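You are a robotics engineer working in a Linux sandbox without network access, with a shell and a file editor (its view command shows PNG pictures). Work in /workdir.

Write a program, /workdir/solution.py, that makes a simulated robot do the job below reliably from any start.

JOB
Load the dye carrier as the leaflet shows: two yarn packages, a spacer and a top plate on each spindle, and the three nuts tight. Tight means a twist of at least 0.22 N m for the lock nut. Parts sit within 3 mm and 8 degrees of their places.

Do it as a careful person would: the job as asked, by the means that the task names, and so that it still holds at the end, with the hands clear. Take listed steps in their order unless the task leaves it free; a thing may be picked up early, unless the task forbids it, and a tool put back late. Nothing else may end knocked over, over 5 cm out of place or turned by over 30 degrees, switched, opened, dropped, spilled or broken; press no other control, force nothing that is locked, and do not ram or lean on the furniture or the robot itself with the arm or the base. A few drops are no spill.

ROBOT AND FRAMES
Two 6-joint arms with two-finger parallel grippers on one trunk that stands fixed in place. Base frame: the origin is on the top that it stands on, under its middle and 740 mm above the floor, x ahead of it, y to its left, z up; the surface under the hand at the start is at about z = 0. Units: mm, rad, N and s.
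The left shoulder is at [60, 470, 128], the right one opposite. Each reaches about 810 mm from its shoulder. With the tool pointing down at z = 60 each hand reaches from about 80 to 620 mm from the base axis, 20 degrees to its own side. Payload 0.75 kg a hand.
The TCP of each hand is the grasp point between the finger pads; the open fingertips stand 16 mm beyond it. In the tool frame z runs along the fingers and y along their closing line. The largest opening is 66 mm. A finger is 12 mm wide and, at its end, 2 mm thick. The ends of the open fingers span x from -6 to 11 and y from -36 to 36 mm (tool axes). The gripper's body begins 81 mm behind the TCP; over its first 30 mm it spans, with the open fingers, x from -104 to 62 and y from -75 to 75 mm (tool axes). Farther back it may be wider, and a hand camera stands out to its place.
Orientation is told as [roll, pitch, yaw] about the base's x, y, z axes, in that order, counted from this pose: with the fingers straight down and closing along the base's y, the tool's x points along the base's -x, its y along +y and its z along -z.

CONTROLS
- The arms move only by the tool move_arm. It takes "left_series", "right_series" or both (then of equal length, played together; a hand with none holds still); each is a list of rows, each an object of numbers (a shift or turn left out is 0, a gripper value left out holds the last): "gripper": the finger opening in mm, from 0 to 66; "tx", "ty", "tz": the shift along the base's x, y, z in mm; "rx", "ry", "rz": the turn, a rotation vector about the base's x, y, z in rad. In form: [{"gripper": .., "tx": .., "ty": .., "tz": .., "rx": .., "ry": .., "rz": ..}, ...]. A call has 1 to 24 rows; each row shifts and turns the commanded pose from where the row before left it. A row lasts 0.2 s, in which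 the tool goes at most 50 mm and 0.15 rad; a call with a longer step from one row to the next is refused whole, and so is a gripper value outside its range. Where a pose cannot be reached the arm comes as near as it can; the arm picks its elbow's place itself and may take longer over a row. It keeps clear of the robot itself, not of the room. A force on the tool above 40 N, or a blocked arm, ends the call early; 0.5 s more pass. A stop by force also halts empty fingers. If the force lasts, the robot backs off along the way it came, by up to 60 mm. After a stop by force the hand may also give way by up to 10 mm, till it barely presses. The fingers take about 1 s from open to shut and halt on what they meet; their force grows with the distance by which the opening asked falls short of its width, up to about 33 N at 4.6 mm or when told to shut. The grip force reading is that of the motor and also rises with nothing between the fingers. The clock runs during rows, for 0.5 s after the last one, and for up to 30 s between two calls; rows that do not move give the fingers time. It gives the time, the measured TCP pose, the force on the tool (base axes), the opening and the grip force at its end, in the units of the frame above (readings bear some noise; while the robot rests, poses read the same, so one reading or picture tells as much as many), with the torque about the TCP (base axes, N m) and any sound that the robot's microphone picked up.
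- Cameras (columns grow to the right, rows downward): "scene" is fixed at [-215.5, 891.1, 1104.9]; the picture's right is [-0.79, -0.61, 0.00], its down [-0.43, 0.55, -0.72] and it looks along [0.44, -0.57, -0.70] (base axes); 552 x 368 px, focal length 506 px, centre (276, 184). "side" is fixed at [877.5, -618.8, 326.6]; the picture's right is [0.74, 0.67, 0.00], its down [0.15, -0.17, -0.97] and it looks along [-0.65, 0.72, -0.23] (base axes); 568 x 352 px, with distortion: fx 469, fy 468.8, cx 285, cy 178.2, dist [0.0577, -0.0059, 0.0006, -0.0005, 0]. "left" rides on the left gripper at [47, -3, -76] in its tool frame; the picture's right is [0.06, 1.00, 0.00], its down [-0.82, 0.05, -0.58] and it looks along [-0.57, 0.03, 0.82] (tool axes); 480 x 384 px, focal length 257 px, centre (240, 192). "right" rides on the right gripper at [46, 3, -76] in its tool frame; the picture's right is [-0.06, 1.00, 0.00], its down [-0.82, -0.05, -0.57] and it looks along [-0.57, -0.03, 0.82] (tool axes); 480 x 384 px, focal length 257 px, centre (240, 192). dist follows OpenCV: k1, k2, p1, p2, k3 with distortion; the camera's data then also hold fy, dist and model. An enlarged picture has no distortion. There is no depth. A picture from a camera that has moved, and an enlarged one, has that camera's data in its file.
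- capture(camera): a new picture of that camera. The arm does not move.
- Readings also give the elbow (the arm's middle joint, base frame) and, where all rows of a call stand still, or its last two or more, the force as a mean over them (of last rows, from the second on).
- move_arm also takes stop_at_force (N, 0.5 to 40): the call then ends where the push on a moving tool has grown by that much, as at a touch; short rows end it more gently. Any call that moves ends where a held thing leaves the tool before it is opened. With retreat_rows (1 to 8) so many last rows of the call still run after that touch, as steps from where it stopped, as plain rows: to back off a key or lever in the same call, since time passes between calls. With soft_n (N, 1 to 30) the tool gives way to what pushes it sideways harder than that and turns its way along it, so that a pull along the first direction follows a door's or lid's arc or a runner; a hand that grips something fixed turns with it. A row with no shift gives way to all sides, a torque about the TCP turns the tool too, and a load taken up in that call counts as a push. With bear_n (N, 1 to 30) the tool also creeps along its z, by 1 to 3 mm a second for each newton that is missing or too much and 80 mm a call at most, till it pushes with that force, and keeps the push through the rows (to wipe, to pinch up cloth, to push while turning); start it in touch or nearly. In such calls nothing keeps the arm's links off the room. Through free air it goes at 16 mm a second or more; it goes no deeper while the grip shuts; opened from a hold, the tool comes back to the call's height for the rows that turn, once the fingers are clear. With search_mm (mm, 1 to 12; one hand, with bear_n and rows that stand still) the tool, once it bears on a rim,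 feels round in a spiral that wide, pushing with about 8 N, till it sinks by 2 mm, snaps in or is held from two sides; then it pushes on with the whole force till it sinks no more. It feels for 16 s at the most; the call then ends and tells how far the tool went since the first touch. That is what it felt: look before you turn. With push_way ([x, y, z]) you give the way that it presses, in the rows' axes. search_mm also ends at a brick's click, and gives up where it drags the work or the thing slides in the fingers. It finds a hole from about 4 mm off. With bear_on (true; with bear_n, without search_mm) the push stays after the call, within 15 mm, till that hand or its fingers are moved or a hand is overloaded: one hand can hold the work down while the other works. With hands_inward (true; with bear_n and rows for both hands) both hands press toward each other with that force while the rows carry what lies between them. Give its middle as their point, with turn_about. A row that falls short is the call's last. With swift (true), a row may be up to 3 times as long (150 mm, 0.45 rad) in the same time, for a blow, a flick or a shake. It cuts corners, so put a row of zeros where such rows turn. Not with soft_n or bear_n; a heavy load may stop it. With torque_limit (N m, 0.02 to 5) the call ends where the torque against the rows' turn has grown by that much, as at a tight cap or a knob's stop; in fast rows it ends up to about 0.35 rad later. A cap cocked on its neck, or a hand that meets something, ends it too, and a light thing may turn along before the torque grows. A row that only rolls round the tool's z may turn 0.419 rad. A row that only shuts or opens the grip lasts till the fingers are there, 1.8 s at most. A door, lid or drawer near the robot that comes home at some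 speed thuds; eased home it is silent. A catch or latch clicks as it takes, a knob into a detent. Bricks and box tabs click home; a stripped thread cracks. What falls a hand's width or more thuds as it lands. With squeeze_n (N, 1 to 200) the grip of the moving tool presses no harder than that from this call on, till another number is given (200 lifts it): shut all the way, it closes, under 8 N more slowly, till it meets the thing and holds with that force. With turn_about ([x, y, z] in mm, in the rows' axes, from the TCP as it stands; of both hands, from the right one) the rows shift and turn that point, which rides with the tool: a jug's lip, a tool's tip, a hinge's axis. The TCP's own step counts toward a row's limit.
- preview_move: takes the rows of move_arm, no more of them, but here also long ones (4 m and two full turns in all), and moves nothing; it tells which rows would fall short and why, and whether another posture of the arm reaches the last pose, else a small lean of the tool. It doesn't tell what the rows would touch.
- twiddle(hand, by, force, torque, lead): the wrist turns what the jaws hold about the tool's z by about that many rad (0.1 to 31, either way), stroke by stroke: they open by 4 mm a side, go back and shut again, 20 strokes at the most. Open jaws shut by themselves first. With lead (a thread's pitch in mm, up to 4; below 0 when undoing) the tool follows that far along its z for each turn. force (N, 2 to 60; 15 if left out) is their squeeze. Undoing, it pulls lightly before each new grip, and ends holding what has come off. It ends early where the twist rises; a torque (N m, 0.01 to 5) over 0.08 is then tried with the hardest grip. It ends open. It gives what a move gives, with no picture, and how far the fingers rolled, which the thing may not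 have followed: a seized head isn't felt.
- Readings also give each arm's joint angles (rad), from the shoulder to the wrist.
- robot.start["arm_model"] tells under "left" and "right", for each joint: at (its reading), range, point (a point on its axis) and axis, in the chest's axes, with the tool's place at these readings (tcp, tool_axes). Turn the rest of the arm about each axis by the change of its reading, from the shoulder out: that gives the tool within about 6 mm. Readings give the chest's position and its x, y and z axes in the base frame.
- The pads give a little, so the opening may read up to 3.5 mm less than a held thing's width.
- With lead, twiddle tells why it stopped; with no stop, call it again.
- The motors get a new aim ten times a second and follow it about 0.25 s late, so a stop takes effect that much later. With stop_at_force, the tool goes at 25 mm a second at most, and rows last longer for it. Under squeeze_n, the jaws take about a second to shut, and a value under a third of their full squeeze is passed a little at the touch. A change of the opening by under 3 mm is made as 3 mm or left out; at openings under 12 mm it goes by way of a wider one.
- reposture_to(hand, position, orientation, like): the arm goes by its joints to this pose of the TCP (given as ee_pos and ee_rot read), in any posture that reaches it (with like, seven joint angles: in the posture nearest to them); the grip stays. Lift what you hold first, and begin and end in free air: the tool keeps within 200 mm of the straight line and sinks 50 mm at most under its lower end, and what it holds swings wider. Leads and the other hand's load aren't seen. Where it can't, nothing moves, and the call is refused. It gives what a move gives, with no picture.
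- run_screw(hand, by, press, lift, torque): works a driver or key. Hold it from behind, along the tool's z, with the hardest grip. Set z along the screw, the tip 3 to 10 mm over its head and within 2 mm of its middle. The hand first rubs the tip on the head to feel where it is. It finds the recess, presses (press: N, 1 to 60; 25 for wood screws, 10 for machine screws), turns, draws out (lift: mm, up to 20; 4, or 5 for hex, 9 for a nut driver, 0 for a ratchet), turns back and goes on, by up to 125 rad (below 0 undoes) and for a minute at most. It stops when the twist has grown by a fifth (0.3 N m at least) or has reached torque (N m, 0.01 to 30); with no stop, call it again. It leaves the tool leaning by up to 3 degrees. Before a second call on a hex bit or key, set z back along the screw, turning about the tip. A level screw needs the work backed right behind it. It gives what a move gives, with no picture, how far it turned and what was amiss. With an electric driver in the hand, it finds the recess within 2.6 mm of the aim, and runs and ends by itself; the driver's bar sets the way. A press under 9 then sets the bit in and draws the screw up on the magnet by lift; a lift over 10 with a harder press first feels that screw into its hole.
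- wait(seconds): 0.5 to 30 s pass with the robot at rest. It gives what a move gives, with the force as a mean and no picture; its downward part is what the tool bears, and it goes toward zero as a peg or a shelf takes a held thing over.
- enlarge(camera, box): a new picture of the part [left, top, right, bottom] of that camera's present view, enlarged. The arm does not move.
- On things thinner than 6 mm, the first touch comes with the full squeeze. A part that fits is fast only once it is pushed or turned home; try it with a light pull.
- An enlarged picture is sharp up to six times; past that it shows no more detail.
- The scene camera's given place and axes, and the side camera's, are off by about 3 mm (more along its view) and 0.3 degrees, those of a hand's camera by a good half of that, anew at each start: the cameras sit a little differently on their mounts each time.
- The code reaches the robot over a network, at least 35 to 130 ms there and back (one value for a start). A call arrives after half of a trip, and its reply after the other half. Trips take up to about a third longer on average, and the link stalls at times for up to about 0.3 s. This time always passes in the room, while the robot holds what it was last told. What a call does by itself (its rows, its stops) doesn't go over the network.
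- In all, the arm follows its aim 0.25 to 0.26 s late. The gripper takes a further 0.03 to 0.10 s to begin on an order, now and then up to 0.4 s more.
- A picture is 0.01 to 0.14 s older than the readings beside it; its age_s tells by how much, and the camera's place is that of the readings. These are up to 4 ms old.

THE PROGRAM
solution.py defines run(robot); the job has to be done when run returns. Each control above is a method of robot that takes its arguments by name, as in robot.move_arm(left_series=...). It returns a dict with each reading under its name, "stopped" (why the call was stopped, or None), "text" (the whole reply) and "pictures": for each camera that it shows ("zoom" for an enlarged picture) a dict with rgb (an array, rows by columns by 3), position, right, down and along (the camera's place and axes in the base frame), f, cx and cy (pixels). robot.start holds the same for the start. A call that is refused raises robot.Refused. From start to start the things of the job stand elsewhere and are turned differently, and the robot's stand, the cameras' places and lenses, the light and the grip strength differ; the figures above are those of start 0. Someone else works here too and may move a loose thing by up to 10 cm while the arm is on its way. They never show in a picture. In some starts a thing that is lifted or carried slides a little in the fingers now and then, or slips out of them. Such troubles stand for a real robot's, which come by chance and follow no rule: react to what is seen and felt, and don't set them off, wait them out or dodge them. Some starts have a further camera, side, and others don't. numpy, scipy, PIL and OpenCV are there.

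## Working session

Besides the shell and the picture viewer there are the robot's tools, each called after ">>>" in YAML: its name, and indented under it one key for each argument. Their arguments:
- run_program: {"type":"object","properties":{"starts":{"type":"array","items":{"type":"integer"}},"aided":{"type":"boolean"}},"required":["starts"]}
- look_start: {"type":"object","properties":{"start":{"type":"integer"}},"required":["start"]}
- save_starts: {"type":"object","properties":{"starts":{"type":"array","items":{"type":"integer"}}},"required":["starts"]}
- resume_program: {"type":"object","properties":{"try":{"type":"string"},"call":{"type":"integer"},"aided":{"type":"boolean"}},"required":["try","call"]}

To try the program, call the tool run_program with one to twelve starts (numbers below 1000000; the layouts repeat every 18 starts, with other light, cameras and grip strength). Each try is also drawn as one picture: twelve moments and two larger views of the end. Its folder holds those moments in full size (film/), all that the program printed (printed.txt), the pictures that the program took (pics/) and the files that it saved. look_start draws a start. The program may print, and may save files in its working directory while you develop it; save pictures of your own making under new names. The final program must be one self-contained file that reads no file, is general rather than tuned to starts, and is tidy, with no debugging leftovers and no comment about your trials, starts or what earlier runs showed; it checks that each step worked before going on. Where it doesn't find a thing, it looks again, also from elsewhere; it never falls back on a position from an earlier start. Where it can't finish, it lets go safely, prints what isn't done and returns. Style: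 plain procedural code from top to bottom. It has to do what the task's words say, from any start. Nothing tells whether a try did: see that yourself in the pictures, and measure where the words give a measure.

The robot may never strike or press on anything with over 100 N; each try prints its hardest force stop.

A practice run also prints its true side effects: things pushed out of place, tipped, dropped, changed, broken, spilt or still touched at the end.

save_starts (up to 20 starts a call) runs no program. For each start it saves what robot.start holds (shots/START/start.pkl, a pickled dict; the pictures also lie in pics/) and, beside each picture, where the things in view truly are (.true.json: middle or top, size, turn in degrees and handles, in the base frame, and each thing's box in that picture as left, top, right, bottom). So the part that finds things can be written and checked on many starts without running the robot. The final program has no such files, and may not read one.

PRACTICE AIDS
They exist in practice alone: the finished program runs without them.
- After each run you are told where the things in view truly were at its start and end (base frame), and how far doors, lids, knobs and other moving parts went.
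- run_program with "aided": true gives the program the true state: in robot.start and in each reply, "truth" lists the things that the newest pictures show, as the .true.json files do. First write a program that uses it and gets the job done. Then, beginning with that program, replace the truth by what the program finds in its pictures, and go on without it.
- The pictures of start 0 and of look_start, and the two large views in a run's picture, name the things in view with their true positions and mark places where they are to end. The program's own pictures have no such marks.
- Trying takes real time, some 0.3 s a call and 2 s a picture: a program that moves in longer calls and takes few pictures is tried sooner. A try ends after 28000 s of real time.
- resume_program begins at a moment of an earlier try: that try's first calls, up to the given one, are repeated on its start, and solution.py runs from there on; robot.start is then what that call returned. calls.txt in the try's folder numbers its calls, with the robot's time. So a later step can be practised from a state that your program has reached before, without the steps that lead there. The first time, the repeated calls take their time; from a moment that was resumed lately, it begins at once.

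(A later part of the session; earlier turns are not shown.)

View /workdir/v/z.png

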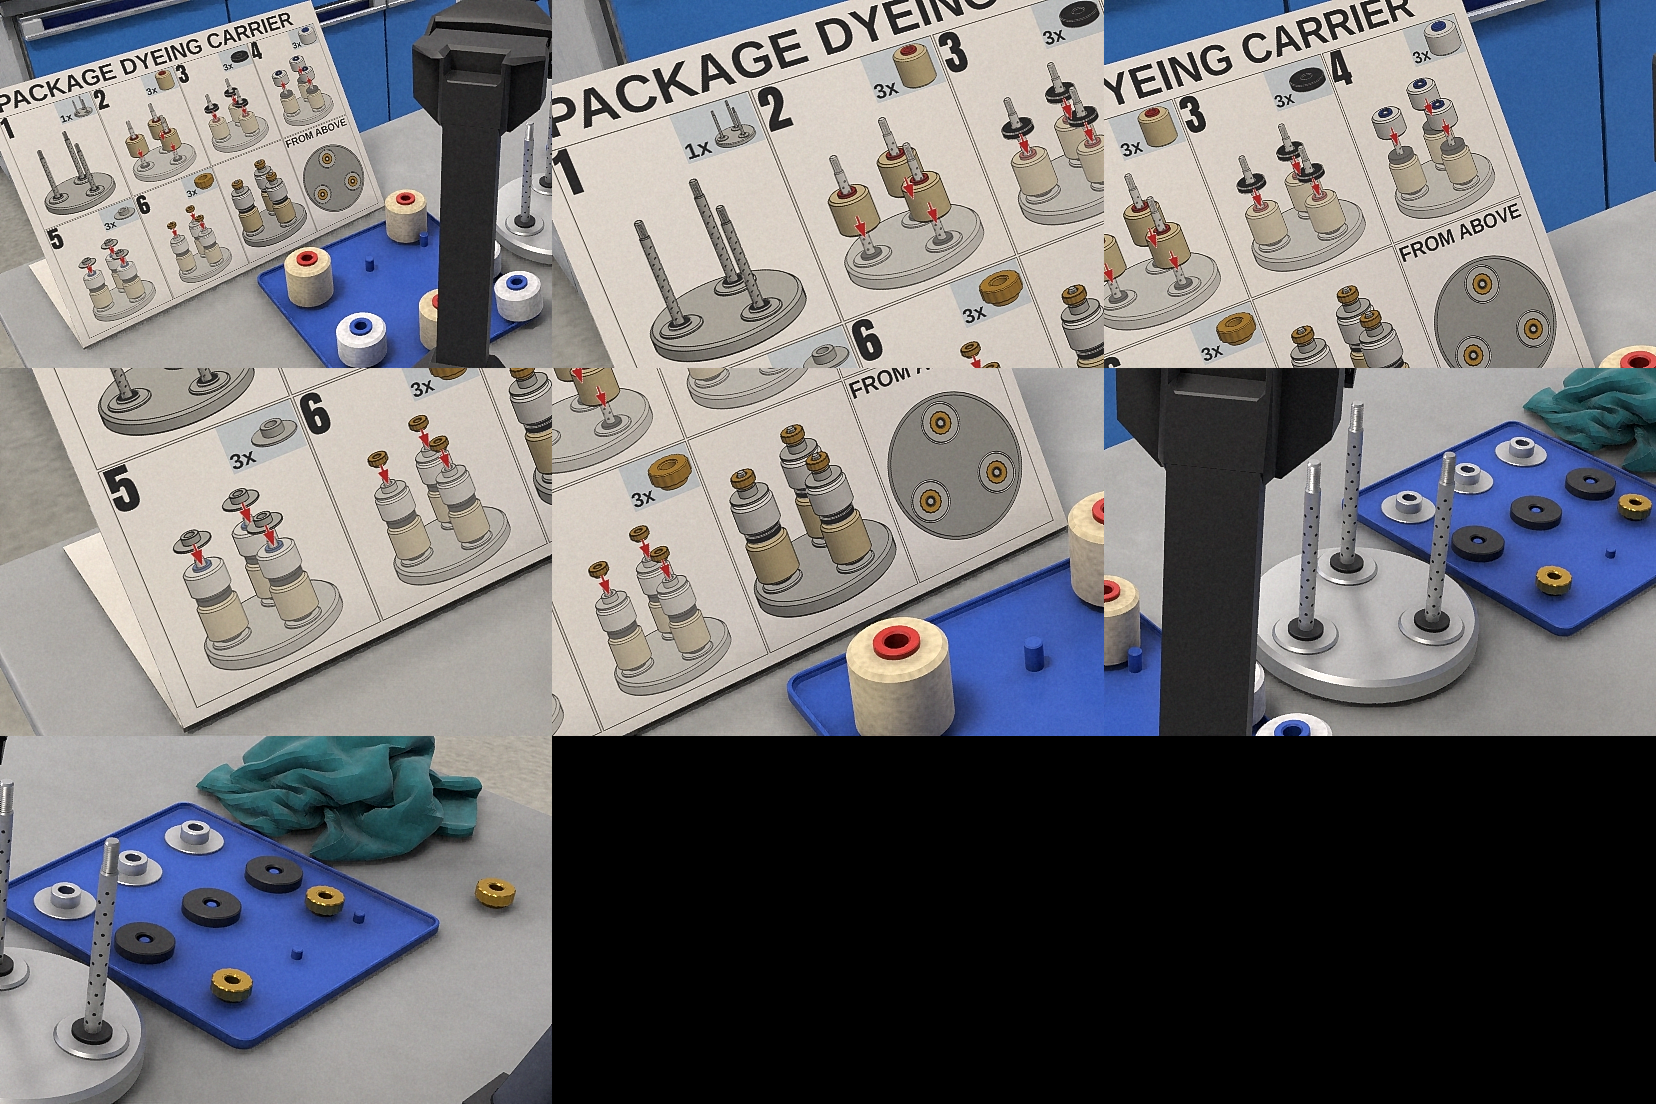

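View /workdir/runs/002_start6/film.png

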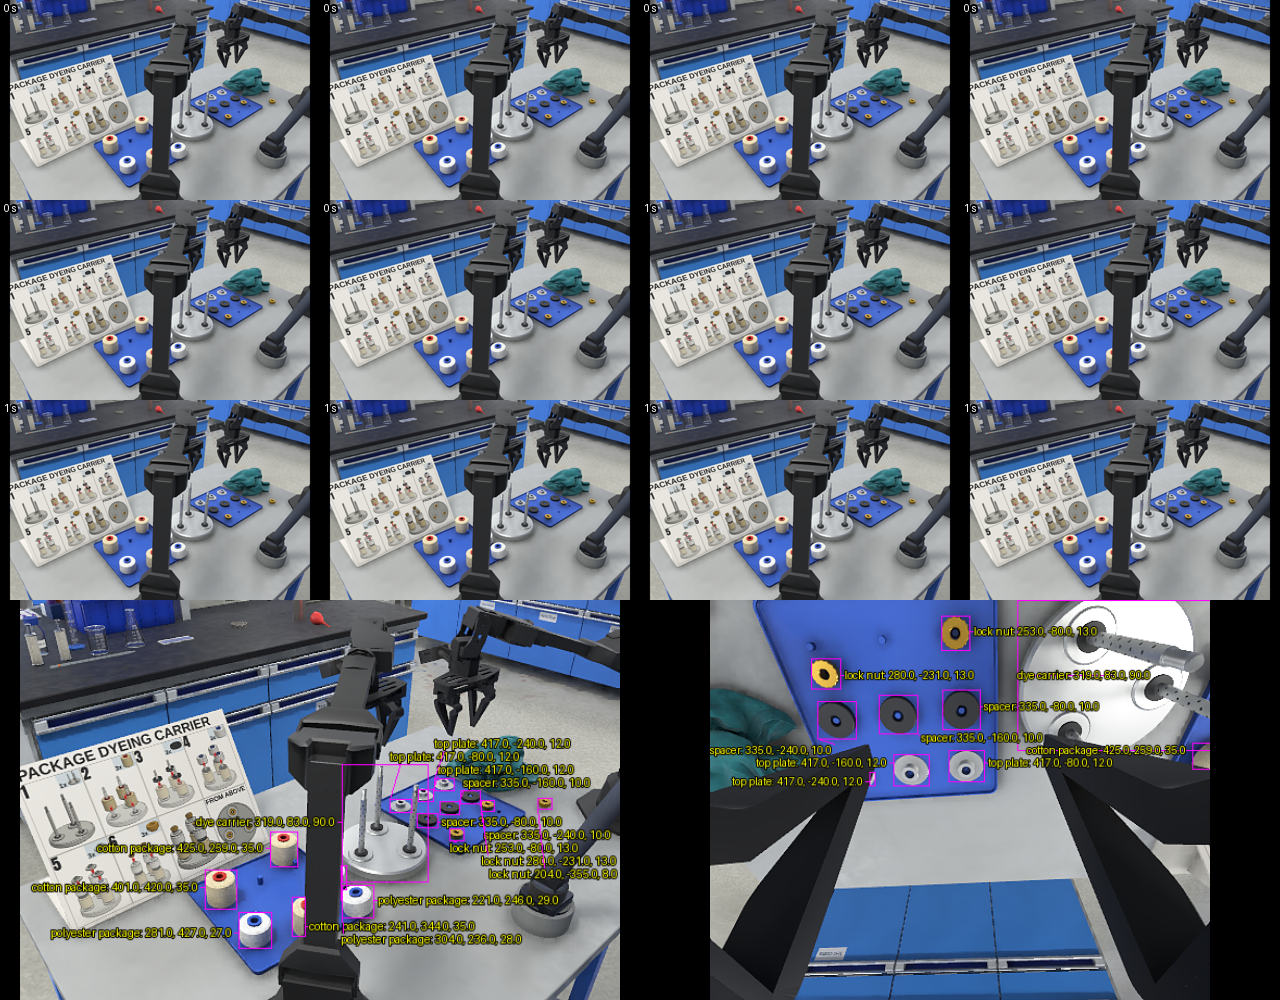

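```bash
cd /workdir; cat > solution.py <<'E'
import numpy as np, time, pickle
from scipy.spatial.transform import Rotation as Rot
def run(robot):
    log=[robot.start]
    def show(tag,r,t0):
        print('==',tag,'real %.2f'%(time.time()-t0), list(r['pictures'].keys()))
        print(r['text'])
        log.append(r)
    t0=time.time(); r=robot.move_arm(left_series=[{'tz':10}]); show('up',r,t0)
    print([k for k in r])
    t0=time.time(); r=robot.move_arm(left_series=[{'ty':30}]*5); show('y',r,t0)
    t0=time.time(); r=robot.wait(seconds=1); show('wait',r,t0)
    t0=time.time(); r=robot.capture(camera='left'); show('cap',r,t0)
    t0=time.time(); r=robot.move_arm(left_series=[{'tx':-30,'tz':-20}]*3); show('y',r,t0)
    t0=time.time(); r=robot.enlarge(camera='left',box=[120,0,360,192]); show('enl',r,t0)
    t0=time.time(); r=robot.move_arm(left_series=[{'tx':1}]); show('x1',r,t0)
    t0=time.time(); r=robot.move_arm(left_series=[{'tx':1}]); show('x1',r,t0)
    t0=time.time(); r=robot.move_arm(left_series=[{'tx':2}]); show('x2',r,t0)
    t0=time.time(); r=robot.move_arm(left_series=[{'tx':-2}]); show('x-2',r,t0)
    t0=time.time(); r=robot.move_arm(left_series=[{'gripper':0}]); show('shut',r,t0)
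    t0=time.time(); r=robot.preview_move(left_series=[{'tx':900}]); print(r)
    print(r.get('truth'))
E
```

```text
(no output)
```

>>> run_program:
  starts: [6]
  aided: true

```text
start 6: the program ran to its end; ended at 10 s after 12 calls; force stops 0; side effects: none; picture: runs/003_start6/film.png
truly, at the start (base frame, mm): dye carrier middle [319.0, 83.0, 90.0], turned -3.0 degrees; cotton package middle [401.0, 420.0, 35.0], turned -93.0 degrees; spacer middle [335.0, -80.0, 10.0], turned -90.0 degrees; polyester package middle [281.0, 427.0, 27.0], turned -93.0 degrees; top plate middle [417.0, -80.0, 12.0], turned -90.0 degrees; cotton package middle [241.0, 344.0, 35.0], turned 142.0 degrees; spacer middle [335.0, -160.0, 10.0], turned -90.0 degrees; polyester package middle [221.0, 246.0, 29.0], turned -99.0 degrees; top plate middle [417.0, -160.0, 12.0], turned -90.0 degrees; cotton package middle [425.0, 259.0, 35.0], turned -3.0 degrees; spacer middle [335.0, -240.0, 10.0], turned -90.0 degrees; polyester package middle [304.0, 236.0, 28.0], turned 96.0 degrees; top plate middle [417.0, -240.0, 12.0], turned -90.0 degrees; lock nut middle [253.0, -80.0, 13.0], turned -90.0 degrees; lock nut middle [280.0, -231.0, 13.0], turned 13.0 degrees; lock nut middle [204.0, -355.0, 8.0], turned 55.0 degrees
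truly, at the end (base frame, mm): dye carrier middle [319.0, 83.0, 90.0], turned -3.0 degrees; cotton package middle [401.0, 420.0, 35.0], turned -93.0 degrees; spacer middle [335.0, -80.0, 10.0], turned -90.0 degrees; polyester package middle [281.0, 427.0, 27.0], turned -93.0 degrees; top plate middle [417.0, -80.0, 12.0], turned -90.0 degrees; cotton package middle [241.0, 344.0, 35.0], turned 142.0 degrees; spacer middle [335.0, -160.0, 10.0], turned -90.0 degrees; polyester package middle [221.0, 246.0, 29.0], turned -99.0 degrees; top plate middle [417.0, -160.0, 12.0], turned -90.0 degrees; cotton package middle [425.0, 259.0, 35.0], turned -3.0 degrees; spacer middle [335.0, -240.0, 10.0], turned -90.0 degrees; polyester package middle [304.0, 236.0, 28.0], turned 96.0 degrees; top plate middle [417.0, -240.0, 12.0], turned -90.0 degrees; lock nut middle [253.0, -80.0, 13.0], turned -90.0 degrees; lock nut middle [280.0, -231.0, 13.0], turned 13.0 degrees; lock nut middle [204.0, -355.0, 8.0], turned 55.0 degrees
_top_z': [5.0, 20.0]}, {'name': 'lock nut', 'centre': [280.0, -231.0, 13.0], 'size': [30.0, 30.0, 15.0], 'yaw': 13.0, 'tilt': 0, 'foot_top_z': [5.0, 20.0]}, {'name': 'lock nut', 'centre': [204.0, -355.0, 8.0], 'size': [30.0, 30.0, 15.0], 'yaw': 55.0, 'tilt': 0, 'foot_top_z': [0.0, 15.0]}], 'pictures': {}}
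[{'name': 'dye carrier', 'centre': [319.0, 83.0, 90.0], 'size': [188.0, 188.0, 180.0], 'yaw': -3.0, 'tilt': 0, 'foot_top_z': [0.0, 180.0]}, {'name': 'cotton package', 'centre': [401.0, 420.0, 35.0], 'size': [54.0, 54.0, 60.0], 'yaw': -93.0, 'tilt': 0, 'foot_top_z': [5.0, 65.0]}, {'name': 'spacer', 'centre': [335.0, -80.0, 10.0], 'size': [46.0, 46.0, 10.0], 'yaw': -90.0, 'tilt': 0, 'foot_top_z': [5.0, 15.0]}, {'name': 'polyester package', 'centre': [281.0, 427.0, 27.0], 'size': [54.0, 54.0, 44.0], 'yaw': -93.0, 'tilt': 0, 'foot_top_z': [5.0, 49.0]}, {'name': 'top plate', 'centre': [417.0, -80.0, 12.0], 'size': [50.0, 50.0, 14.0], 'yaw': -90.0, 'tilt': 0, 'foot_top_z': [5.0, 19.0]}, {'name': 'cotton package', 'centre': [241.0, 344.0, 35.0], 'size': [54.0, 54.0, 60.0], 'yaw': 142.0, 'tilt': 0, 'foot_top_z': [5.0, 65.0]}, {'name': 'spacer', 'centre': [335.0, -160.0, 10.0], 'size': [46.0, 46.0, 10.0], 'yaw': -90.0, 'tilt': 0, 'foot_top_z': [5.0, 15.0]}, {'name': 'polyester package', 'centre': [221.0, 246.0, 29.0], 'size': [54.0, 54.0, 44.0], 'yaw': -99.0, 'tilt': 9, 'foot_top_z': [1.0, 56.0]}, {'name': 'top plate', 'centre': [417.0, -160.0, 12.0], 'size': [50.0, 50.0, 14.0], 'yaw': -90.0, 'tilt': 0, 'foot_top_z': [5.0, 19.0]}, {'name': 'cotton package', 'centre': [425.0, 259.0, 35.0], 'size': [54.0, 54.0, 60.0], 'yaw': -3.0, 'tilt': 0, 'foot_top_z': [5.0, 65.0]}, {'name': 'spacer', 'centre': [335.0, -240.0, 10.0], 'size': [46.0, 46.0, 10.0], 'yaw': -90.0, 'tilt': 0, 'foot_top_z': [5.0, 15.0]}, {'name': 'polyester package', 'centre': [304.0, 236.0, 28.0], 'size': [54.0, 54.0, 44.0], 'yaw': 96.0, 'tilt': 4, 'foot_top_z': [4.0, 52.0]}, {'name': 'top plate', 'centre': [417.0, -240.0, 12.0], 'size': [50.0, 50.0, 14.0], 'yaw': -90.0, 'tilt': 0, 'foot_top_z': [5.0, 19.0]}, {'name':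 'lock nut', 'centre': [253.0, -80.0, 13.0], 'size': [30.0, 30.0, 15.0], 'yaw': -90.0, 'tilt': 0, 'foot_top_z': [5.0, 20.0]}, {'name': 'lock nut', 'centre': [280.0, -231.0, 13.0], 'size': [30.0, 30.0, 15.0], 'yaw': 13.0, 'tilt': 0, 'foot_top_z': [5.0, 20.0]}, {'name': 'lock nut', 'centre': [204.0, -355.0, 8.0], 'size': [30.0, 30.0, 15.0], 'yaw': 55.0, 'tilt': 0, 'foot_top_z': [0.0, 15.0]}]
```

```bash
cd /workdir; cut -c1-400 runs/003_start6/printed.txt | grep -v -e '^right' -e chest | head -150; ls runs/003_start6/pics
```

```text
== up real 0.75 []
t: 0.9
left_ee_pos: [318.1, 156.2, 287.2]
left_ee_rot: [0.007, 0.002, 0.0]
left_ft_force: [-3.6, 4.5, -3.6]
left_ft_torque: [-0.08, -0.02, 0.02]
left_gripper_width: 66.0
left_grip_force: 0.0
left_joint angles: [0.883, 0.199, 0.0, 1.115, -0.003, 1.836, 0.883]
left_elbow: [135.0, 379.1, 410.0]
left joints allow a turn about the tool's z of: [3.84, -2.094]
== y real 1.27 []
t: 2.5
left_ee_pos: [321.4, 302.1, 284.3]
left_ee_rot: [0.013, 0.016, 0.002]
left_ft_force: [4.1, -2.6, 2.7]
left_ft_torque: [0.1, 0.07, 0.03]
left_gripper_width: 66.0
left_grip_force: 0.0
left_joint angles: [0.571, -0.134, 0.0, 1.534, -0.002, 1.761, 0.572]
left_elbow: [75.9, 459.8, 433.1]
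left joints allow a turn about the tool's z of: [3.491, -2.443]
== wait real 1.11 []
t: 4.1
left_ee_pos: [321.5, 303.0, 284.1]
left_ee_rot: [0.013, 0.016, 0.002]
left_ft_force: [3.1, -2.1, 2.5]
left_mean force: [3.83, -3.2, 2.62]
left_ft_torque: [0.01, 0.11, 0.02]
left_gripper_width: 66.0
left_grip_force: 0.0
left_joint angles: [0.569, -0.136, 0.0, 1.538, -0.002, 1.759, 0.571]
left_elbow: [75.9, 459.8, 433.1]
== cap real 0.86 ['left']
taken
== y real 1.09 []
t: 5.3
left_ee_pos: [231.6, 305.5, 228.8]
left_ee_rot: [0.01, 0.007, 0.003]
left_ft_force: [2.8, -2.4, 2.4]
left_ft_torque: [0.07, 0.05, -0.03]
left_gripper_width: 66.0
left_grip_force: 0.1
left_joint angles: [0.766, -0.393, 0.0, 1.96, -0.002, 1.587, 0.77]
left_elbow: [16.9, 511.0, 428.1]
left joints allow a turn about the tool's z of: [3.84, -2.269]
== enl real 1.04 ['zoom']
2.00 times; it has an f, cx and cy of its own
== x1 real 0.83 []
t: 6.2
left_ee_pos: [230.3, 305.6, 228.0]
left_ee_rot: [0.012, 0.009, 0.002]
left_ft_force: [2.3, -2.1, 1.3]
left_ft_torque: [0.01, 0.07, -0.01]
left_gripper_width: 66.0
left_grip_force: 0.1
left_joint angles: [0.77, -0.394, 0.0, 1.965, -0.002, 1.585, 0.771]
left_elbow: [17.0, 512.2, 428.2]
left joints allow a turn about the tool's z of: [3.84, -2.269]
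== x1 real 0.65 []
t: 7.0
left_ee_pos: [230.2, 305.6, 228.0]
left_ee_rot: [0.012, 0.009, 0.002]
left_ft_force: [2.2, -1.6, 0.8]
left_ft_torque: [0.07, 0.08, -0.01]
left_gripper_width: 66.0
left_grip_force: 0.0
left_joint angles: [0.77, -0.394, 0.0, 1.965, -0.002, 1.585, 0.771]
left_elbow: [17.0, 512.2, 428.2]
left joints allow a turn about the tool's z of: [3.84, -2.269]
== x2 real 0.66 []
t: 7.8
left_ee_pos: [231.3, 306.3, 228.2]
left_ee_rot: [0.01, 0.007, 0.002]
left_ft_force: [0.5, -1.0, -0.6]
left_ft_torque: [0.07, 0.09, 0.01]
left_gripper_width: 66.0
left_grip_force: 0.0
left_joint angles: [0.764, -0.394, 0.0, 1.965, -0.002, 1.585, 0.766]
left_elbow: [16.2, 512.0, 428.0]
left joints allow a turn about the tool's z of: [3.665, -2.269]
== x-2 real 0.79 []
t: 8.6
left_ee_pos: [231.3, 306.3, 228.2]
left_ee_rot: [0.01, 0.007, 0.002]
left_ft_force: [1.3, -0.2, 1.3]
left_ft_torque: [0.02, 0.03, -0.01]
left_gripper_width: 66.0
left_grip_force: 0.1
left_joint angles: [0.764, -0.394, 0.0, 1.965, -0.002, 1.583, 0.766]
left_elbow: [16.2, 512.0, 428.0]
left joints allow a turn about the tool's z of: [3.665, -2.269]
== shut real 1.45 []
t: 10.2
left_ee_pos: [230.9, 305.8, 228.2]
left_ee_rot: [0.008, 0.005, 0.002]
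left_ft_force: [0.8, -0.3, -0.8]
left_mean force: [1.3, -0.65, -0.18]
left_ft_torque: [-0.1, -0.07, 0.02]
left_gripper_width: 0.0
left_grip_force: 25.8
left_joint angles: [0.768, -0.396, 0.0, 1.965, -0.002, 1.583, 0.768]
left_elbow: [16.2, 512.0, 428.0]
left joints allow a turn about the tool's z of: [3.665, -2.269]
{'stopped': None, 'text': 'left hand would fall short: row 1 (row 1: the arm is stretched; short by 570.0 mm and 0.0 rad; no clear posture reaches the last pose from here)', 'left hand would fall short': 'row 1 (row 1: the arm is stretched; short by 570.0 mm and 0.0 rad; no clear posture reaches the last pose from here)', 'truth': [{'name': 'dye carrier', 'centre': [319.0, 83.0, 90.0], 'size': [18
[{'name': 'dye carrier', 'centre': [319.0, 83.0, 90.0], 'size': [188.0, 188.0, 180.0], 'yaw': -3.0, 'tilt': 0, 'foot_top_z': [0.0, 180.0]}, {'name': 'cotton package', 'centre': [401.0, 420.0, 35.0], 'size': [54.0, 54.0, 60.0], 'yaw': -93.0, 'tilt': 0, 'foot_top_z': [5.0, 65.0]}, {'name': 'spacer', 'centre': [335.0, -80.0, 10.0], 'size': [46.0, 46.0, 10.0], 'yaw': -90.0, 'tilt': 0, 'foot_top_z': [5
000_left.json
000_left.png
000_right.json
000_right.png
000_scene.json
000_scene.png
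000_side.json
000_side.png
004_left.json
004_left.png
007_zoom.json
007_zoom.png
```

```bash
cd /workdir; cat > devlib.py <<'E'
import numpy as np, time, pickle
from scipy.spatial.transform import Rotation as Rot
R0=np.diag([-1.,1,-1])
class Log:
    def __init__(s,robot):
        s.r=robot; s.log=[('start',{},robot.start)]; s.start=robot.start; s.Refused=robot.Refused
    def __getattr__(s,n):
        def f(**k):
            r=getattr(s.r,n)(**k); s.log.append((n,k,r)); return r
        return f
    def save(s):
        pickle.dump(s.log,open('log.pkl','wb'))
def pose(r,h):
    return np.array(r[h+'_ee_pos']),Rot.from_euler('xyz',r[h+'_ee_rot']).as_matrix()@R0
def RR(yaw=0,pitch=0,roll=0):
    return Rot.from_euler('xyz',np.radians([roll,pitch,yaw])).as_matrix()@R0
def rows(dp,dr,step=45,rs=0.14,n=1):
    n=int(max(n,np.ceil(np.linalg.norm(dp)/step),np.ceil(np.linalg.norm(dr)/rs)))
    return [dict(zip(['tx','ty','tz','rx','ry','rz'],[float(x) for x in np.r_[dp,dr]/n])) for _ in range(n)]
E
cat devlib.py > solution.py; cat >> solution.py <<'E'
def run(robot):
    robot=Log(robot)
    cmd={h:pose(robot.start,h) for h in ('left','right')}
    def go(h,p,R,**k):
        p=np.array(p,float)
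        rs=rows(p-cmd[h][0],Rot.from_matrix(R@cmd[h][1].T).as_rotvec(),**k)+[{}]
        r=robot.move_arm(**{h+'_series':rs}); cmd[h]=(p,R)
        q,Q=pose(r,h)
        print(h,p,(q-p).round(1),np.degrees(Rot.from_matrix(Q@R.T).as_rotvec()).round(2),r[h+'_ft_force'],r['stopped'])
        return r
    go('right',[300,-230,260],RR())
    for p,R in [([300,300,260],RR()),([230,300,200],RR()),([330,330,140],RR()),([380,330,140],RR(20)),([260,380,130],RR(-40)),([240,260,130],RR(-80)),([280,280,150],RR(40)),
                ([280,280,260],RR()),([250,83,250],RR()),([290,83,230],RR()),([319,120,230],RR(-45)),([319,120,230],RR(-90)),([290,60,240],RR(45)),([200,83,230],RR(0,-25)),([250,300,260],RR())]:
        go('left',p,R); robot.capture(camera='left')
    for p,R in [([260,-200,220],RR()),([300,-160,120],RR()),([380,-160,90],RR()),([335,-160,60],RR()),([250,-200,90],RR(40)),([250,-180,90],RR(80)),([280,-160,100],RR(-40)),
                ([280,-160,260],RR()),([250,83,250],RR()),([290,83,230],RR()),([319,40,230],RR(45)),([319,40,230],RR(90)),([290,100,240],RR(-45)),([200,83,230],RR(0,-25))]:
        go('right',p,R); robot.capture(camera='right')
    robot.enlarge(camera='right',box=[160,0,320,128])
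    go('right',[280,-160,260],RR())
    for b in ([310,140,402,201],[290,200,382,261],[340,170,432,231],[390,190,482,251],[380,210,472,271],[130,220,222,281],[160,265,252,326]):
        robot.enlarge(camera='scene',box=b)
    robot.capture(camera='side')
    # friction tests
    rng=np.random.default_rng(0)
    for i in range(12):
        p=np.array([320,60,240])+rng.uniform(-15,15,3)
        go('right',p,RR())
    robot.save()
E
```

```text
(no output)
```

>>> run_program:
  starts: [6]
  aided: true

```text
start 6: the program ran to its end; ended at 76 s after 81 calls; force stops 0; side effects: none; picture: runs/004_start6/film.png
truly, at the start (base frame, mm): dye carrier middle [319.0, 83.0, 90.0], turned -3.0 degrees; cotton package middle [401.0, 420.0, 35.0], turned -93.0 degrees; spacer middle [335.0, -80.0, 10.0], turned -90.0 degrees; polyester package middle [281.0, 427.0, 27.0], turned -93.0 degrees; top plate middle [417.0, -80.0, 12.0], turned -90.0 degrees; cotton package middle [241.0, 344.0, 35.0], turned 142.0 degrees; spacer middle [335.0, -160.0, 10.0], turned -90.0 degrees; polyester package middle [221.0, 246.0, 29.0], turned -99.0 degrees; top plate middle [417.0, -160.0, 12.0], turned -90.0 degrees; cotton package middle [425.0, 259.0, 35.0], turned -3.0 degrees; spacer middle [335.0, -240.0, 10.0], turned -90.0 degrees; polyester package middle [304.0, 236.0, 28.0], turned 96.0 degrees; top plate middle [417.0, -240.0, 12.0], turned -90.0 degrees; lock nut middle [253.0, -80.0, 13.0], turned -90.0 degrees; lock nut middle [280.0, -231.0, 13.0], turned 13.0 degrees; lock nut middle [204.0, -355.0, 8.0], turned 55.0 degrees
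truly, at the end (base frame, mm): dye carrier middle [319.0, 83.0, 90.0], turned -3.0 degrees; cotton package middle [401.0, 420.0, 35.0], turned -93.0 degrees; spacer middle [335.0, -80.0, 10.0], turned -90.0 degrees; polyester package middle [281.0, 427.0, 27.0], turned -93.0 degrees; top plate middle [417.0, -80.0, 12.0], turned -90.0 degrees; cotton package middle [241.0, 344.0, 35.0], turned 142.0 degrees; spacer middle [335.0, -160.0, 10.0], turned -90.0 degrees; polyester package middle [221.0, 246.0, 29.0], turned -99.0 degrees; top plate middle [417.0, -160.0, 12.0], turned -90.0 degrees; cotton package middle [425.0, 259.0, 35.0], turned -3.0 degrees; spacer middle [335.0, -240.0, 10.0], turned -90.0 degrees; polyester package middle [304.0, 236.0, 28.0], turned 96.0 degrees; top plate middle [417.0, -240.0, 12.0], turned -90.0 degrees; lock nut middle [253.0, -80.0, 13.0], turned -90.0 degrees; lock nut middle [280.0, -231.0, 13.0], turned 13.0 degrees; lock nut middle [204.0, -355.0, 8.0], turned 55.0 degrees
7, 1.2, 2.3] None
right [ 380. -160.   90.] [-4.4 -4.7  4.4] [0.29 0.12 0.17] [-4.9, -4.4, -0.5] None
right [ 335. -160.   60.] [-2.1 -4.3 -5.8] [-0.57  0.92  0.12] [5.2, 5.4, -1.8] None
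right [ 250. -200.   90.] [ 0.  -1.3  0.4] [ 0.09  0.97 -0.53] [3.5, 4.2, -1.3] None
right [ 250. -180.   90.] [-3.1 -6.   4.7] [ 0.13  1.37 -0.53] [-1.5, -2.8, -0.6] None
right [ 280. -160.  100.] [-4.6 -4.9  4.1] [-0.04 -0.49  0.41] [-3.1, -3.5, -0.7] None
right [ 280. -160.  260.] [-0.8 -2.4 -2.7] [-0.57  0.57 -0.17] [-1.6, -1.4, -2.9] None
right [250.  83. 250.] [  9.7 -83.6   6.1] [ 0.17 -0.23  0.11] [-1.9, -2.6, -0.6] None
right [290.  83. 230.] [-14.5 -84.8  15.5] [-0.23  0.    0.  ] [-1.2, -1.8, 1.1] None
right [319.  40. 230.] [-11.1 -79.8   0.9] [-1.13  1.7  -0.2 ] [4.8, 9.9, 4.2] None
right [319.  40. 230.] [-12.1 -82.5   4.6] [-1.37  2.06 -0.13] [-1.2, -3.4, -4.3] None
right [290. 100. 240.] [  -1.  -109.    10.9] [ 0.45 -0.34 51.82] [-0.1, -2.0, 0.0] None
right [200.  83. 230.] [ 26.9 -99.8   1. ] [-16.13   9.3   34.87] [3.4, 9.6, 3.7] None
right [ 280. -160.  260.] [  28.2 -100.7   12.2] [ 1.23  8.94 37.75] [4.4, 3.7, 2.8] None
right [324.10885062  53.09360141 226.22920572] [  24.  -116.2   15.1] [ 1.29  8.41 37.78] [-3.0, -2.1, -0.7] None
right [305.49582907  69.39810718 252.38266732] [  40.8 -131.6  -10.3] [ 1.29  8.41 37.78] [-1.6, -1.6, -0.5] None
right [323.19907327  66.88489683 241.30874974] [  36.1 -131.9  -10.1] [ 1.2   8.63 38.  ] [-1.5, -1.0, 0.3] None
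right [333.05217271  69.47560662 225.08215501] [  36.9 -130.8   -7. ] [ 1.56  7.95 38.03] [-0.3, 0.1, 1.0] None
right [330.7221283   46.00756726 246.88966339] [  41.8 -127.1  -25.2] [ 0.52  9.87 37.84] [7.3, 8.7, 5.0] None
right [310.26966862  70.89536767 241.24383661] [  40.7 -131.6   -9.1] [ 1.23  8.2  37.86] [-6.0, -7.3, -4.1] None
right [313.99135672  57.68061664 225.84959013] [  39.9 -127.5  -25.1] [ 0.46  9.86 37.95] [8.2, 10.0, 4.1] None
right [308.72849829  65.11873244 244.41568535] [  40.6 -131.9   -9.5] [ 1.24  8.2  37.8 ] [-6.2, -9.3, -4.9] None
right [323.46155334  56.51032663 254.91629807] [  36.8 -130.5  -10.1] [ 1.42  8.02 37.8 ] [-2.2, -1.5, -0.5] None
right [334.42506016  65.56625953 244.51377829] [  28.3 -138.4   -3.4] [ 1.66  8.22 37.78] [-1.5, -1.2, 0.7] None
right [325.65340192  56.66764272 229.05289515] [  30.9 -136.1  -18.4] [ 0.94  9.77 37.7 ] [8.1, 10.3, 3.6] None
right [326.64465021  60.76062967 234.30725627] [  30.  -140.4   -6.1] [ 1.58  8.44 37.76] [-6.6, -7.1, -5.2] None
```

```bash
cd /workdir; head -32 runs/004_start6/printed.txt; cat > rd.py <<'E'
import pickle,sys
import numpy as np
from PIL import Image
def load(run): return pickle.load(open(f'runs/{run}/log.pkl','rb'))
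def sheet(ims,name,cols=4,scale=1.0):
    ims=[Image.fromarray(np.asarray(i).astype('uint8')) if not isinstance(i,Image.Image) else i for i in ims]
    if scale!=1: ims=[i.resize((int(i.width*scale),int(i.height*scale)),Image.LANCZOS) for i in ims]
    w=max(i.width for i in ims);h=max(i.height for i in ims)
    W=Image.new('RGB',(w*cols,h*((len(ims)+cols-1)//cols)))
    for k,i in enumerate(ims): W.paste(i,((k%cols)*w,(k//cols)*h))
    W.save(f'v/{name}.png')
E
python3 -c "
from rd import *
L=load('004_start6')
for n,k,r in L[44:50]:
    if n=='move_arm': print(r['text'])
sheet([r['pictures']['left']['rgb'] for n,k,r in L if 'left' in r['pictures']],'a')
sheet([r['pictures']['right']['rgb'] for n,k,r in L if 'right' in r['pictures']],'b')
"
```

```text
right [ 300. -230.  260.] [0.4 2.  0.2] [-0.29  0.63  0.12] [3.8, 3.7, 3.3] None
left [300. 300. 260.] [ 1.3 -0.4 -0.2] [0.4  0.57 0.11] [3.9, -3.1, 2.4] None
left [230. 300. 200.] [0.4 1.3 3. ] [0.06 0.11 0.11] [3.0, -2.5, 1.0] None
left [330. 330. 140.] [-4.4  2.3  3.8] [-0.29 -0.11 -0.  ] [-3.0, 1.2, -0.7] None
left [380. 330. 140.] [-3.8  1.2  3. ] [-0.38 -0.14 -0.29] [-3.2, 1.4, -1.0] None
left [260. 380. 130.] [0.2 0.7 3.6] [-0.84  0.7   0.41] [3.9, -1.6, -0.1] None
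left [240. 260. 130.] [-5.2  4.3  4.7] [-0.33  1.16  0.53] [-2.8, 2.4, -0.7] None
left [280. 280. 150.] [-3.3  0.8  4. ] [ 0.2  -0.51 -0.41] [-3.9, 2.3, -2.0] None
left [280. 280. 260.] [-0.2 -0.7 -0.7] [0.11 0.52 0.29] [-0.5, 0.1, -3.2] None
left [250.  83. 250.] [0.2 0.4 2.3] [-0.11 -0.17 -0.  ] [-1.7, 5.3, -3.0] None
left [290.  83. 230.] [-3.3  0.4  2.2] [ 0.23 -0.06  0.  ] [-3.9, 4.7, -2.6] None
left [319. 120. 230.] [ 0.7 -3.1 -9.5] [0.77 1.34 0.2 ] [4.6, -6.7, 2.7] None
left [319. 120. 230.] [ 0.2 -0.7 -6.5] [0.91 2.12 0.23] [-1.4, 0.7, -2.1] None
left [290.  60. 240.] [-0.6  2.1  2.8] [ 0.73 -0.73 -0.08] [-3.4, 6.5, -2.7] None
left [200.  83. 230.] [22.2 -7.7 -5.4] [-1.1   5.73 11.  ] [0.6, -7.0, 2.0] None
left [250. 300. 260.] [22.9 -8.6  3.5] [ 2.46  5.65 10.74] [3.5, -3.8, 1.3] None
right [ 260. -200.  220.] [ 1.1 -0.8 -0.3] [-0.29  0.57  0.12] [3.6, 4.2, 3.5] None
right [ 300. -160.  120.] [-3.2 -1.3  8.9] [ 0.92 -0.4   0.12] [0.7, 1.2, 2.3] None
right [ 380. -160.   90.] [-4.4 -4.7  4.4] [0.29 0.12 0.17] [-4.9, -4.4, -0.5] None
right [ 335. -160.   60.] [-2.1 -4.3 -5.8] [-0.57  0.92  0.12] [5.2, 5.4, -1.8] None
right [ 250. -200.   90.] [ 0.  -1.3  0.4] [ 0.09  0.97 -0.53] [3.5, 4.2, -1.3] None
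right [ 250. -180.   90.] [-3.1 -6.   4.7] [ 0.13  1.37 -0.53] [-1.5, -2.8, -0.6] None
right [ 280. -160.  100.] [-4.6 -4.9  4.1] [-0.04 -0.49  0.41] [-3.1, -3.5, -0.7] None
right [ 280. -160.  260.] [-0.8 -2.4 -2.7] [-0.57  0.57 -0.17] [-1.6, -1.4, -2.9] None
right [250.  83. 250.] [  9.7 -83.6   6.1] [ 0.17 -0.23  0.11] [-1.9, -2.6, -0.6] None
right [290.  83. 230.] [-14.5 -84.8  15.5] [-0.23  0.    0.  ] [-1.2, -1.8, 1.1] None
right [319.  40. 230.] [-11.1 -79.8   0.9] [-1.13  1.7  -0.2 ] [4.8, 9.9, 4.2] None
right [319.  40. 230.] [-12.1 -82.5   4.6] [-1.37  2.06 -0.13] [-1.2, -3.4, -4.3] None
right [290. 100. 240.] [  -1.  -109.    10.9] [ 0.45 -0.34 51.82] [-0.1, -2.0, 0.0] None
right [200.  83. 230.] [ 26.9 -99.8   1. ] [-16.13   9.3   34.87] [3.4, 9.6, 3.7] None
right [ 280. -160.  260.] [  28.2 -100.7   12.2] [ 1.23  8.94 37.75] [4.4, 3.7, 2.8] None
right [324.10885062  53.09360141 226.22920572] [  24.  -116.2   15.1] [ 1.29  8.41 37.78] [-3.0, -2.1, -0.7] None
t: 46.3
left_ee_pos: [271.6, 292.8, 263.8]
left_ee_rot: [0.054, 0.096, 0.192]
left_ft_force: [1.7, -2.0, 0.6]
left_ft_torque: [-0.07, -0.03, 0.0]
left_gripper_width: 66.0
left_grip_force: 0.0
left_joint angles: [0.67, -0.202, 0.0, 1.679, 0.038, 1.77, 0.864]
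left_elbow: [58.1, 471.0, 434.1]
right_ee_pos: [275.4, -164.9, 104.1]
right_ee_rot: [0.005, -0.007, -0.691]
right_ft_force: [-3.1, -3.5, -0.7]
right_ft_torque: [0.12, -0.06, -0.03]
right_gripper_width: 66.0
right_grip_force: 0.0
right_joint angles: [0.96, 0.122, 0.0, 1.841, -0.009, 1.175, 1.653]
right_elbow: [115.0, -391.9, 418.9]
right joints allow a turn about the tool's z of: [1.396, -4.712]
chest position: [-0.1, 0.0, 127.8]
chest axes: [[1.0, 0.0, 0.0], [0.0, 1.0, 0.0], [0.0, 0.0, 1.0]]
t: 48.2
left_ee_pos: [271.5, 293.0, 263.9]
left_ee_rot: [0.054, 0.096, 0.192]
left_ft_force: [2.7, -1.4, -0.3]
left_ft_torque: [-0.02, -0.1, 0.04]
left_gripper_width: 66.0
left_grip_force: 0.0
left_joint angles: [0.668, -0.204, 0.0, 1.679, 0.038, 1.77, 0.864]
left_elbow: [58.1, 471.0, 434.1]
right_ee_pos: [279.2, -162.4, 257.3]
right_ee_rot: [-0.01, 0.01, -0.003]
right_ft_force: [-1.6, -1.4, -2.9]
right_ft_torque: [0.07, -0.11, -0.04]
right_gripper_width: 66.0
right_grip_force: 0.1
right_joint angles: [0.951, 0.079, 0.0, 1.377, 0.003, 1.702, 0.953]
right_elbow: [107.9, -403.1, 421.9]
right joints allow a turn about the tool's z of: [2.094, -4.014]
chest position: [-0.1, 0.0, 127.8]
chest axes: [[1.0, 0.0, 0.0], [0.0, 1.0, 0.0], [0.0, 0.0, 1.0]]
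t: 50.2
left_ee_pos: [271.4, 293.0, 264.0]
left_ee_rot: [0.052, 0.096, 0.192]
left_ft_force: [2.0, -1.3, 0.6]
left_ft_torque: [-0.05, -0.06, 0.03]
left_gripper_width: 66.0
left_grip_force: 0.1
left_joint angles: [0.668, -0.204, 0.0, 1.679, 0.038, 1.77, 0.864]
left_elbow: [57.9, 472.0, 434.0]
right_ee_pos: [259.7, -0.6, 256.1]
right_ee_rot: [0.003, -0.004, 0.002]
right_ft_force: [-1.9, -2.6, -0.6]
right_ft_torque: [0.14, -0.02, -0.02]
right_gripper_width: 66.0
right_grip_force: 0.0
right_joint angles: [1.169, 0.782, 0.0, 0.239, 0.0, 2.117, 1.168]
right_elbow: [159.0, -237.0, 299.0]
right hand out of reach, approached as far as the arm can: row 5 (row 5: the arm is stretched; short by 40.0 mm and 0.0 rad)
right joints allow a turn about the tool's z of: [1.745, -4.189]
chest position: [-0.1, 0.0, 127.8]
chest axes: [[1.0, 0.0, 0.0], [0.0, 1.0, 0.0], [0.0, 0.0, 1.0]]
```

View /workdir/v/a.png

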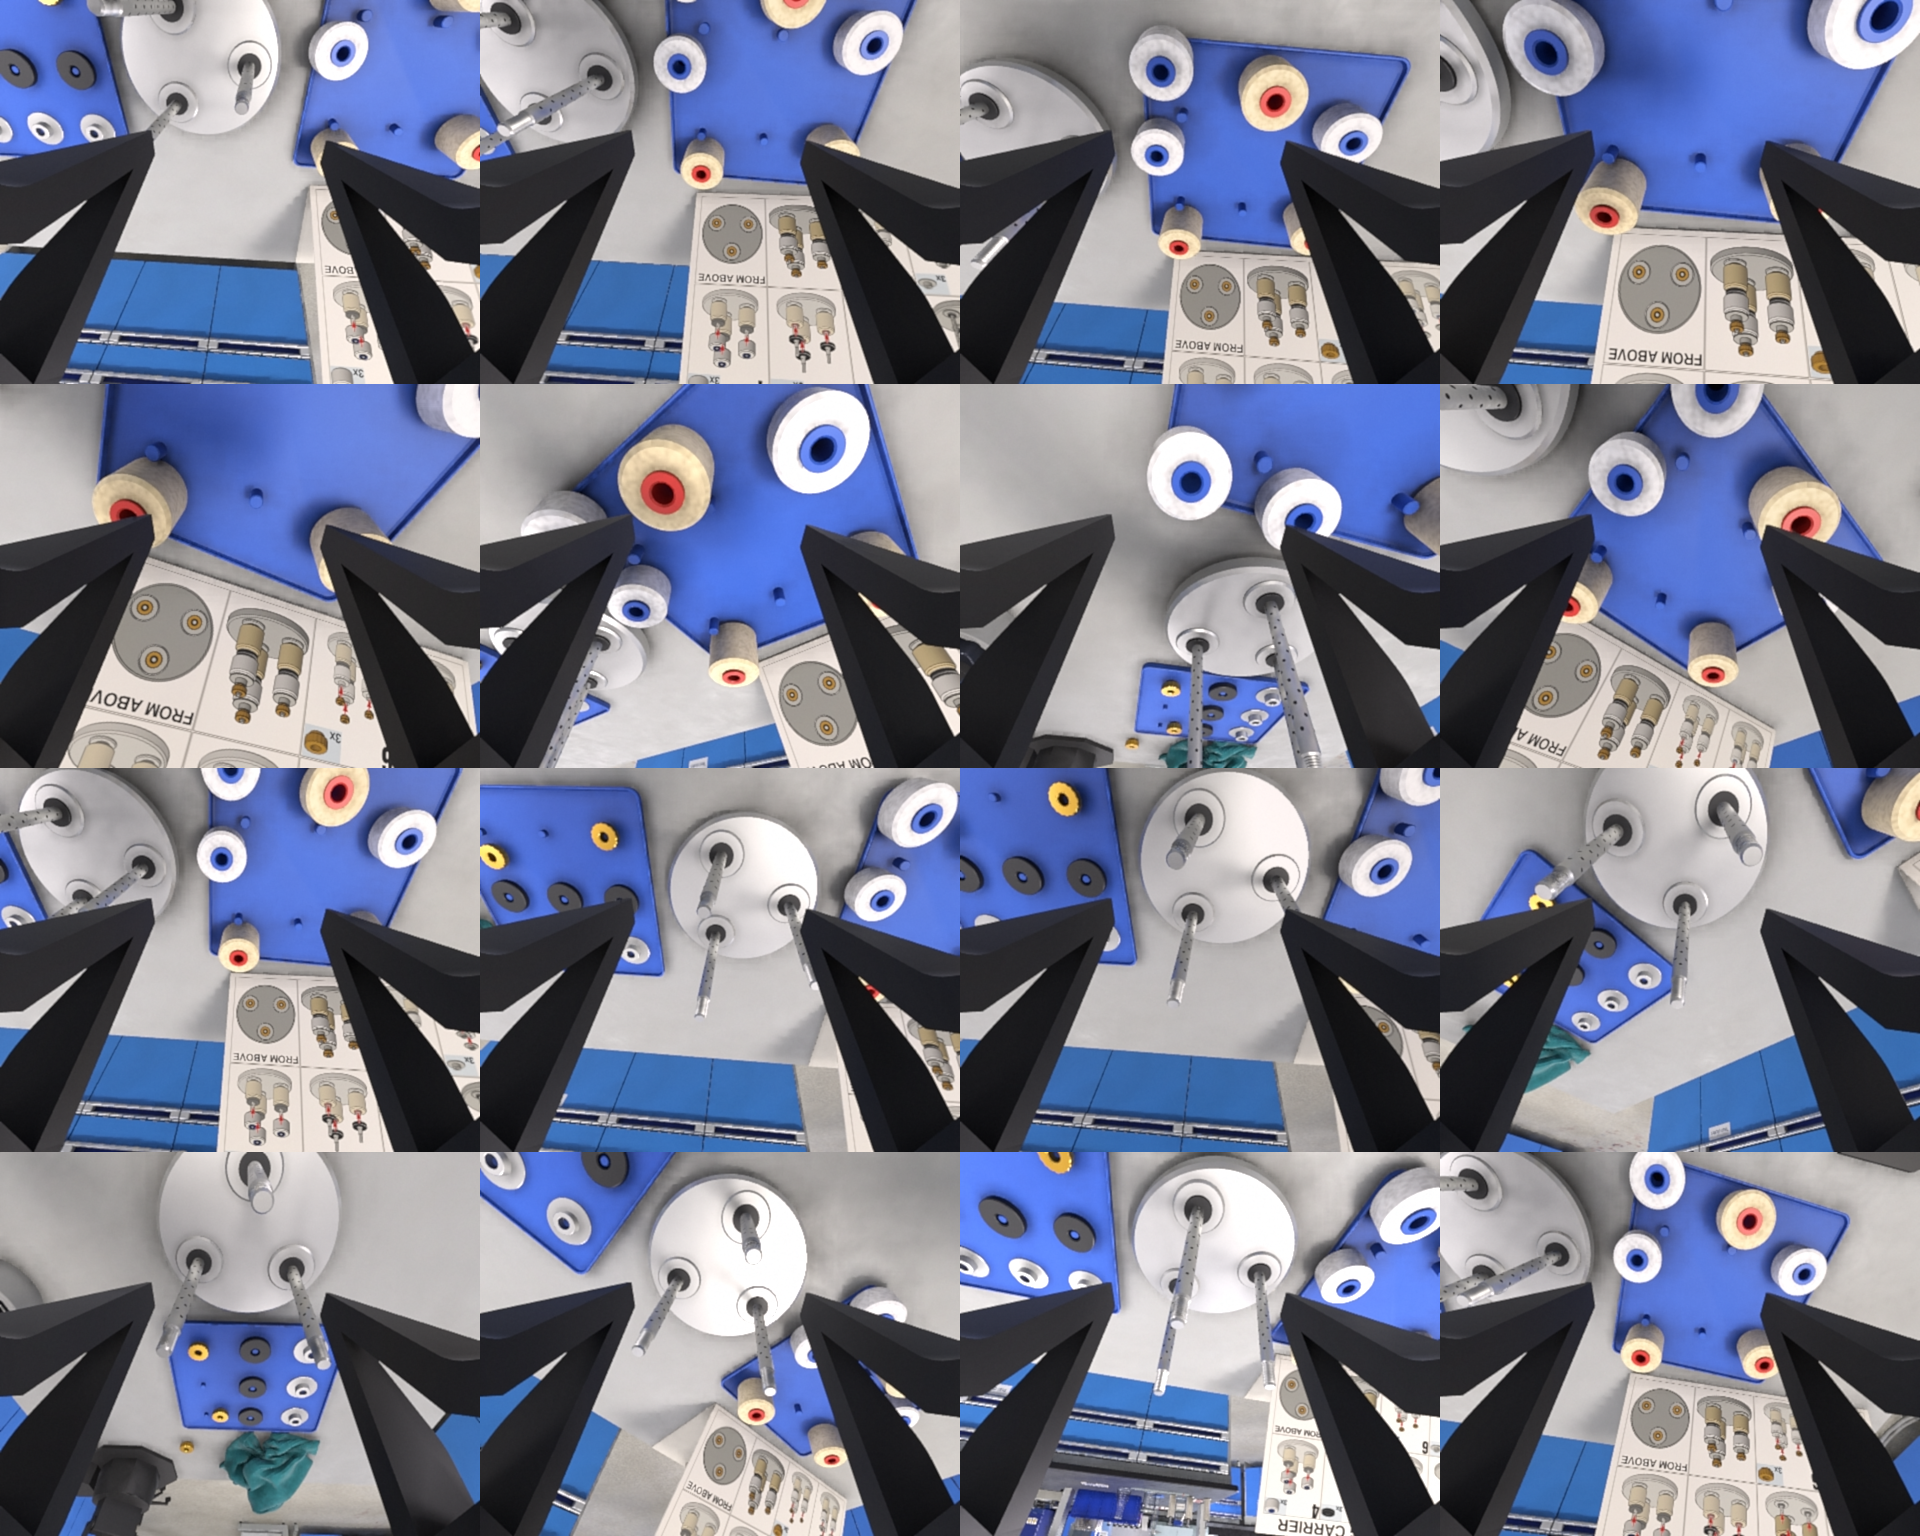

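```bash
cd /workdir; python3 -c "
from rd import *
L=load('004_start6')
ims=[r['pictures']['right']['rgb'] for n,k,r in L if 'right' in r['pictures']]
sheet([ims[i] for i in (1,2,3,4,5,6)],'b',3)
sheet([r['pictures']['zoom']['rgb'] for n,k,r in L if 'zoom' in r['pictures']][1:],'z',3)
"
```

```text
(no output)
```

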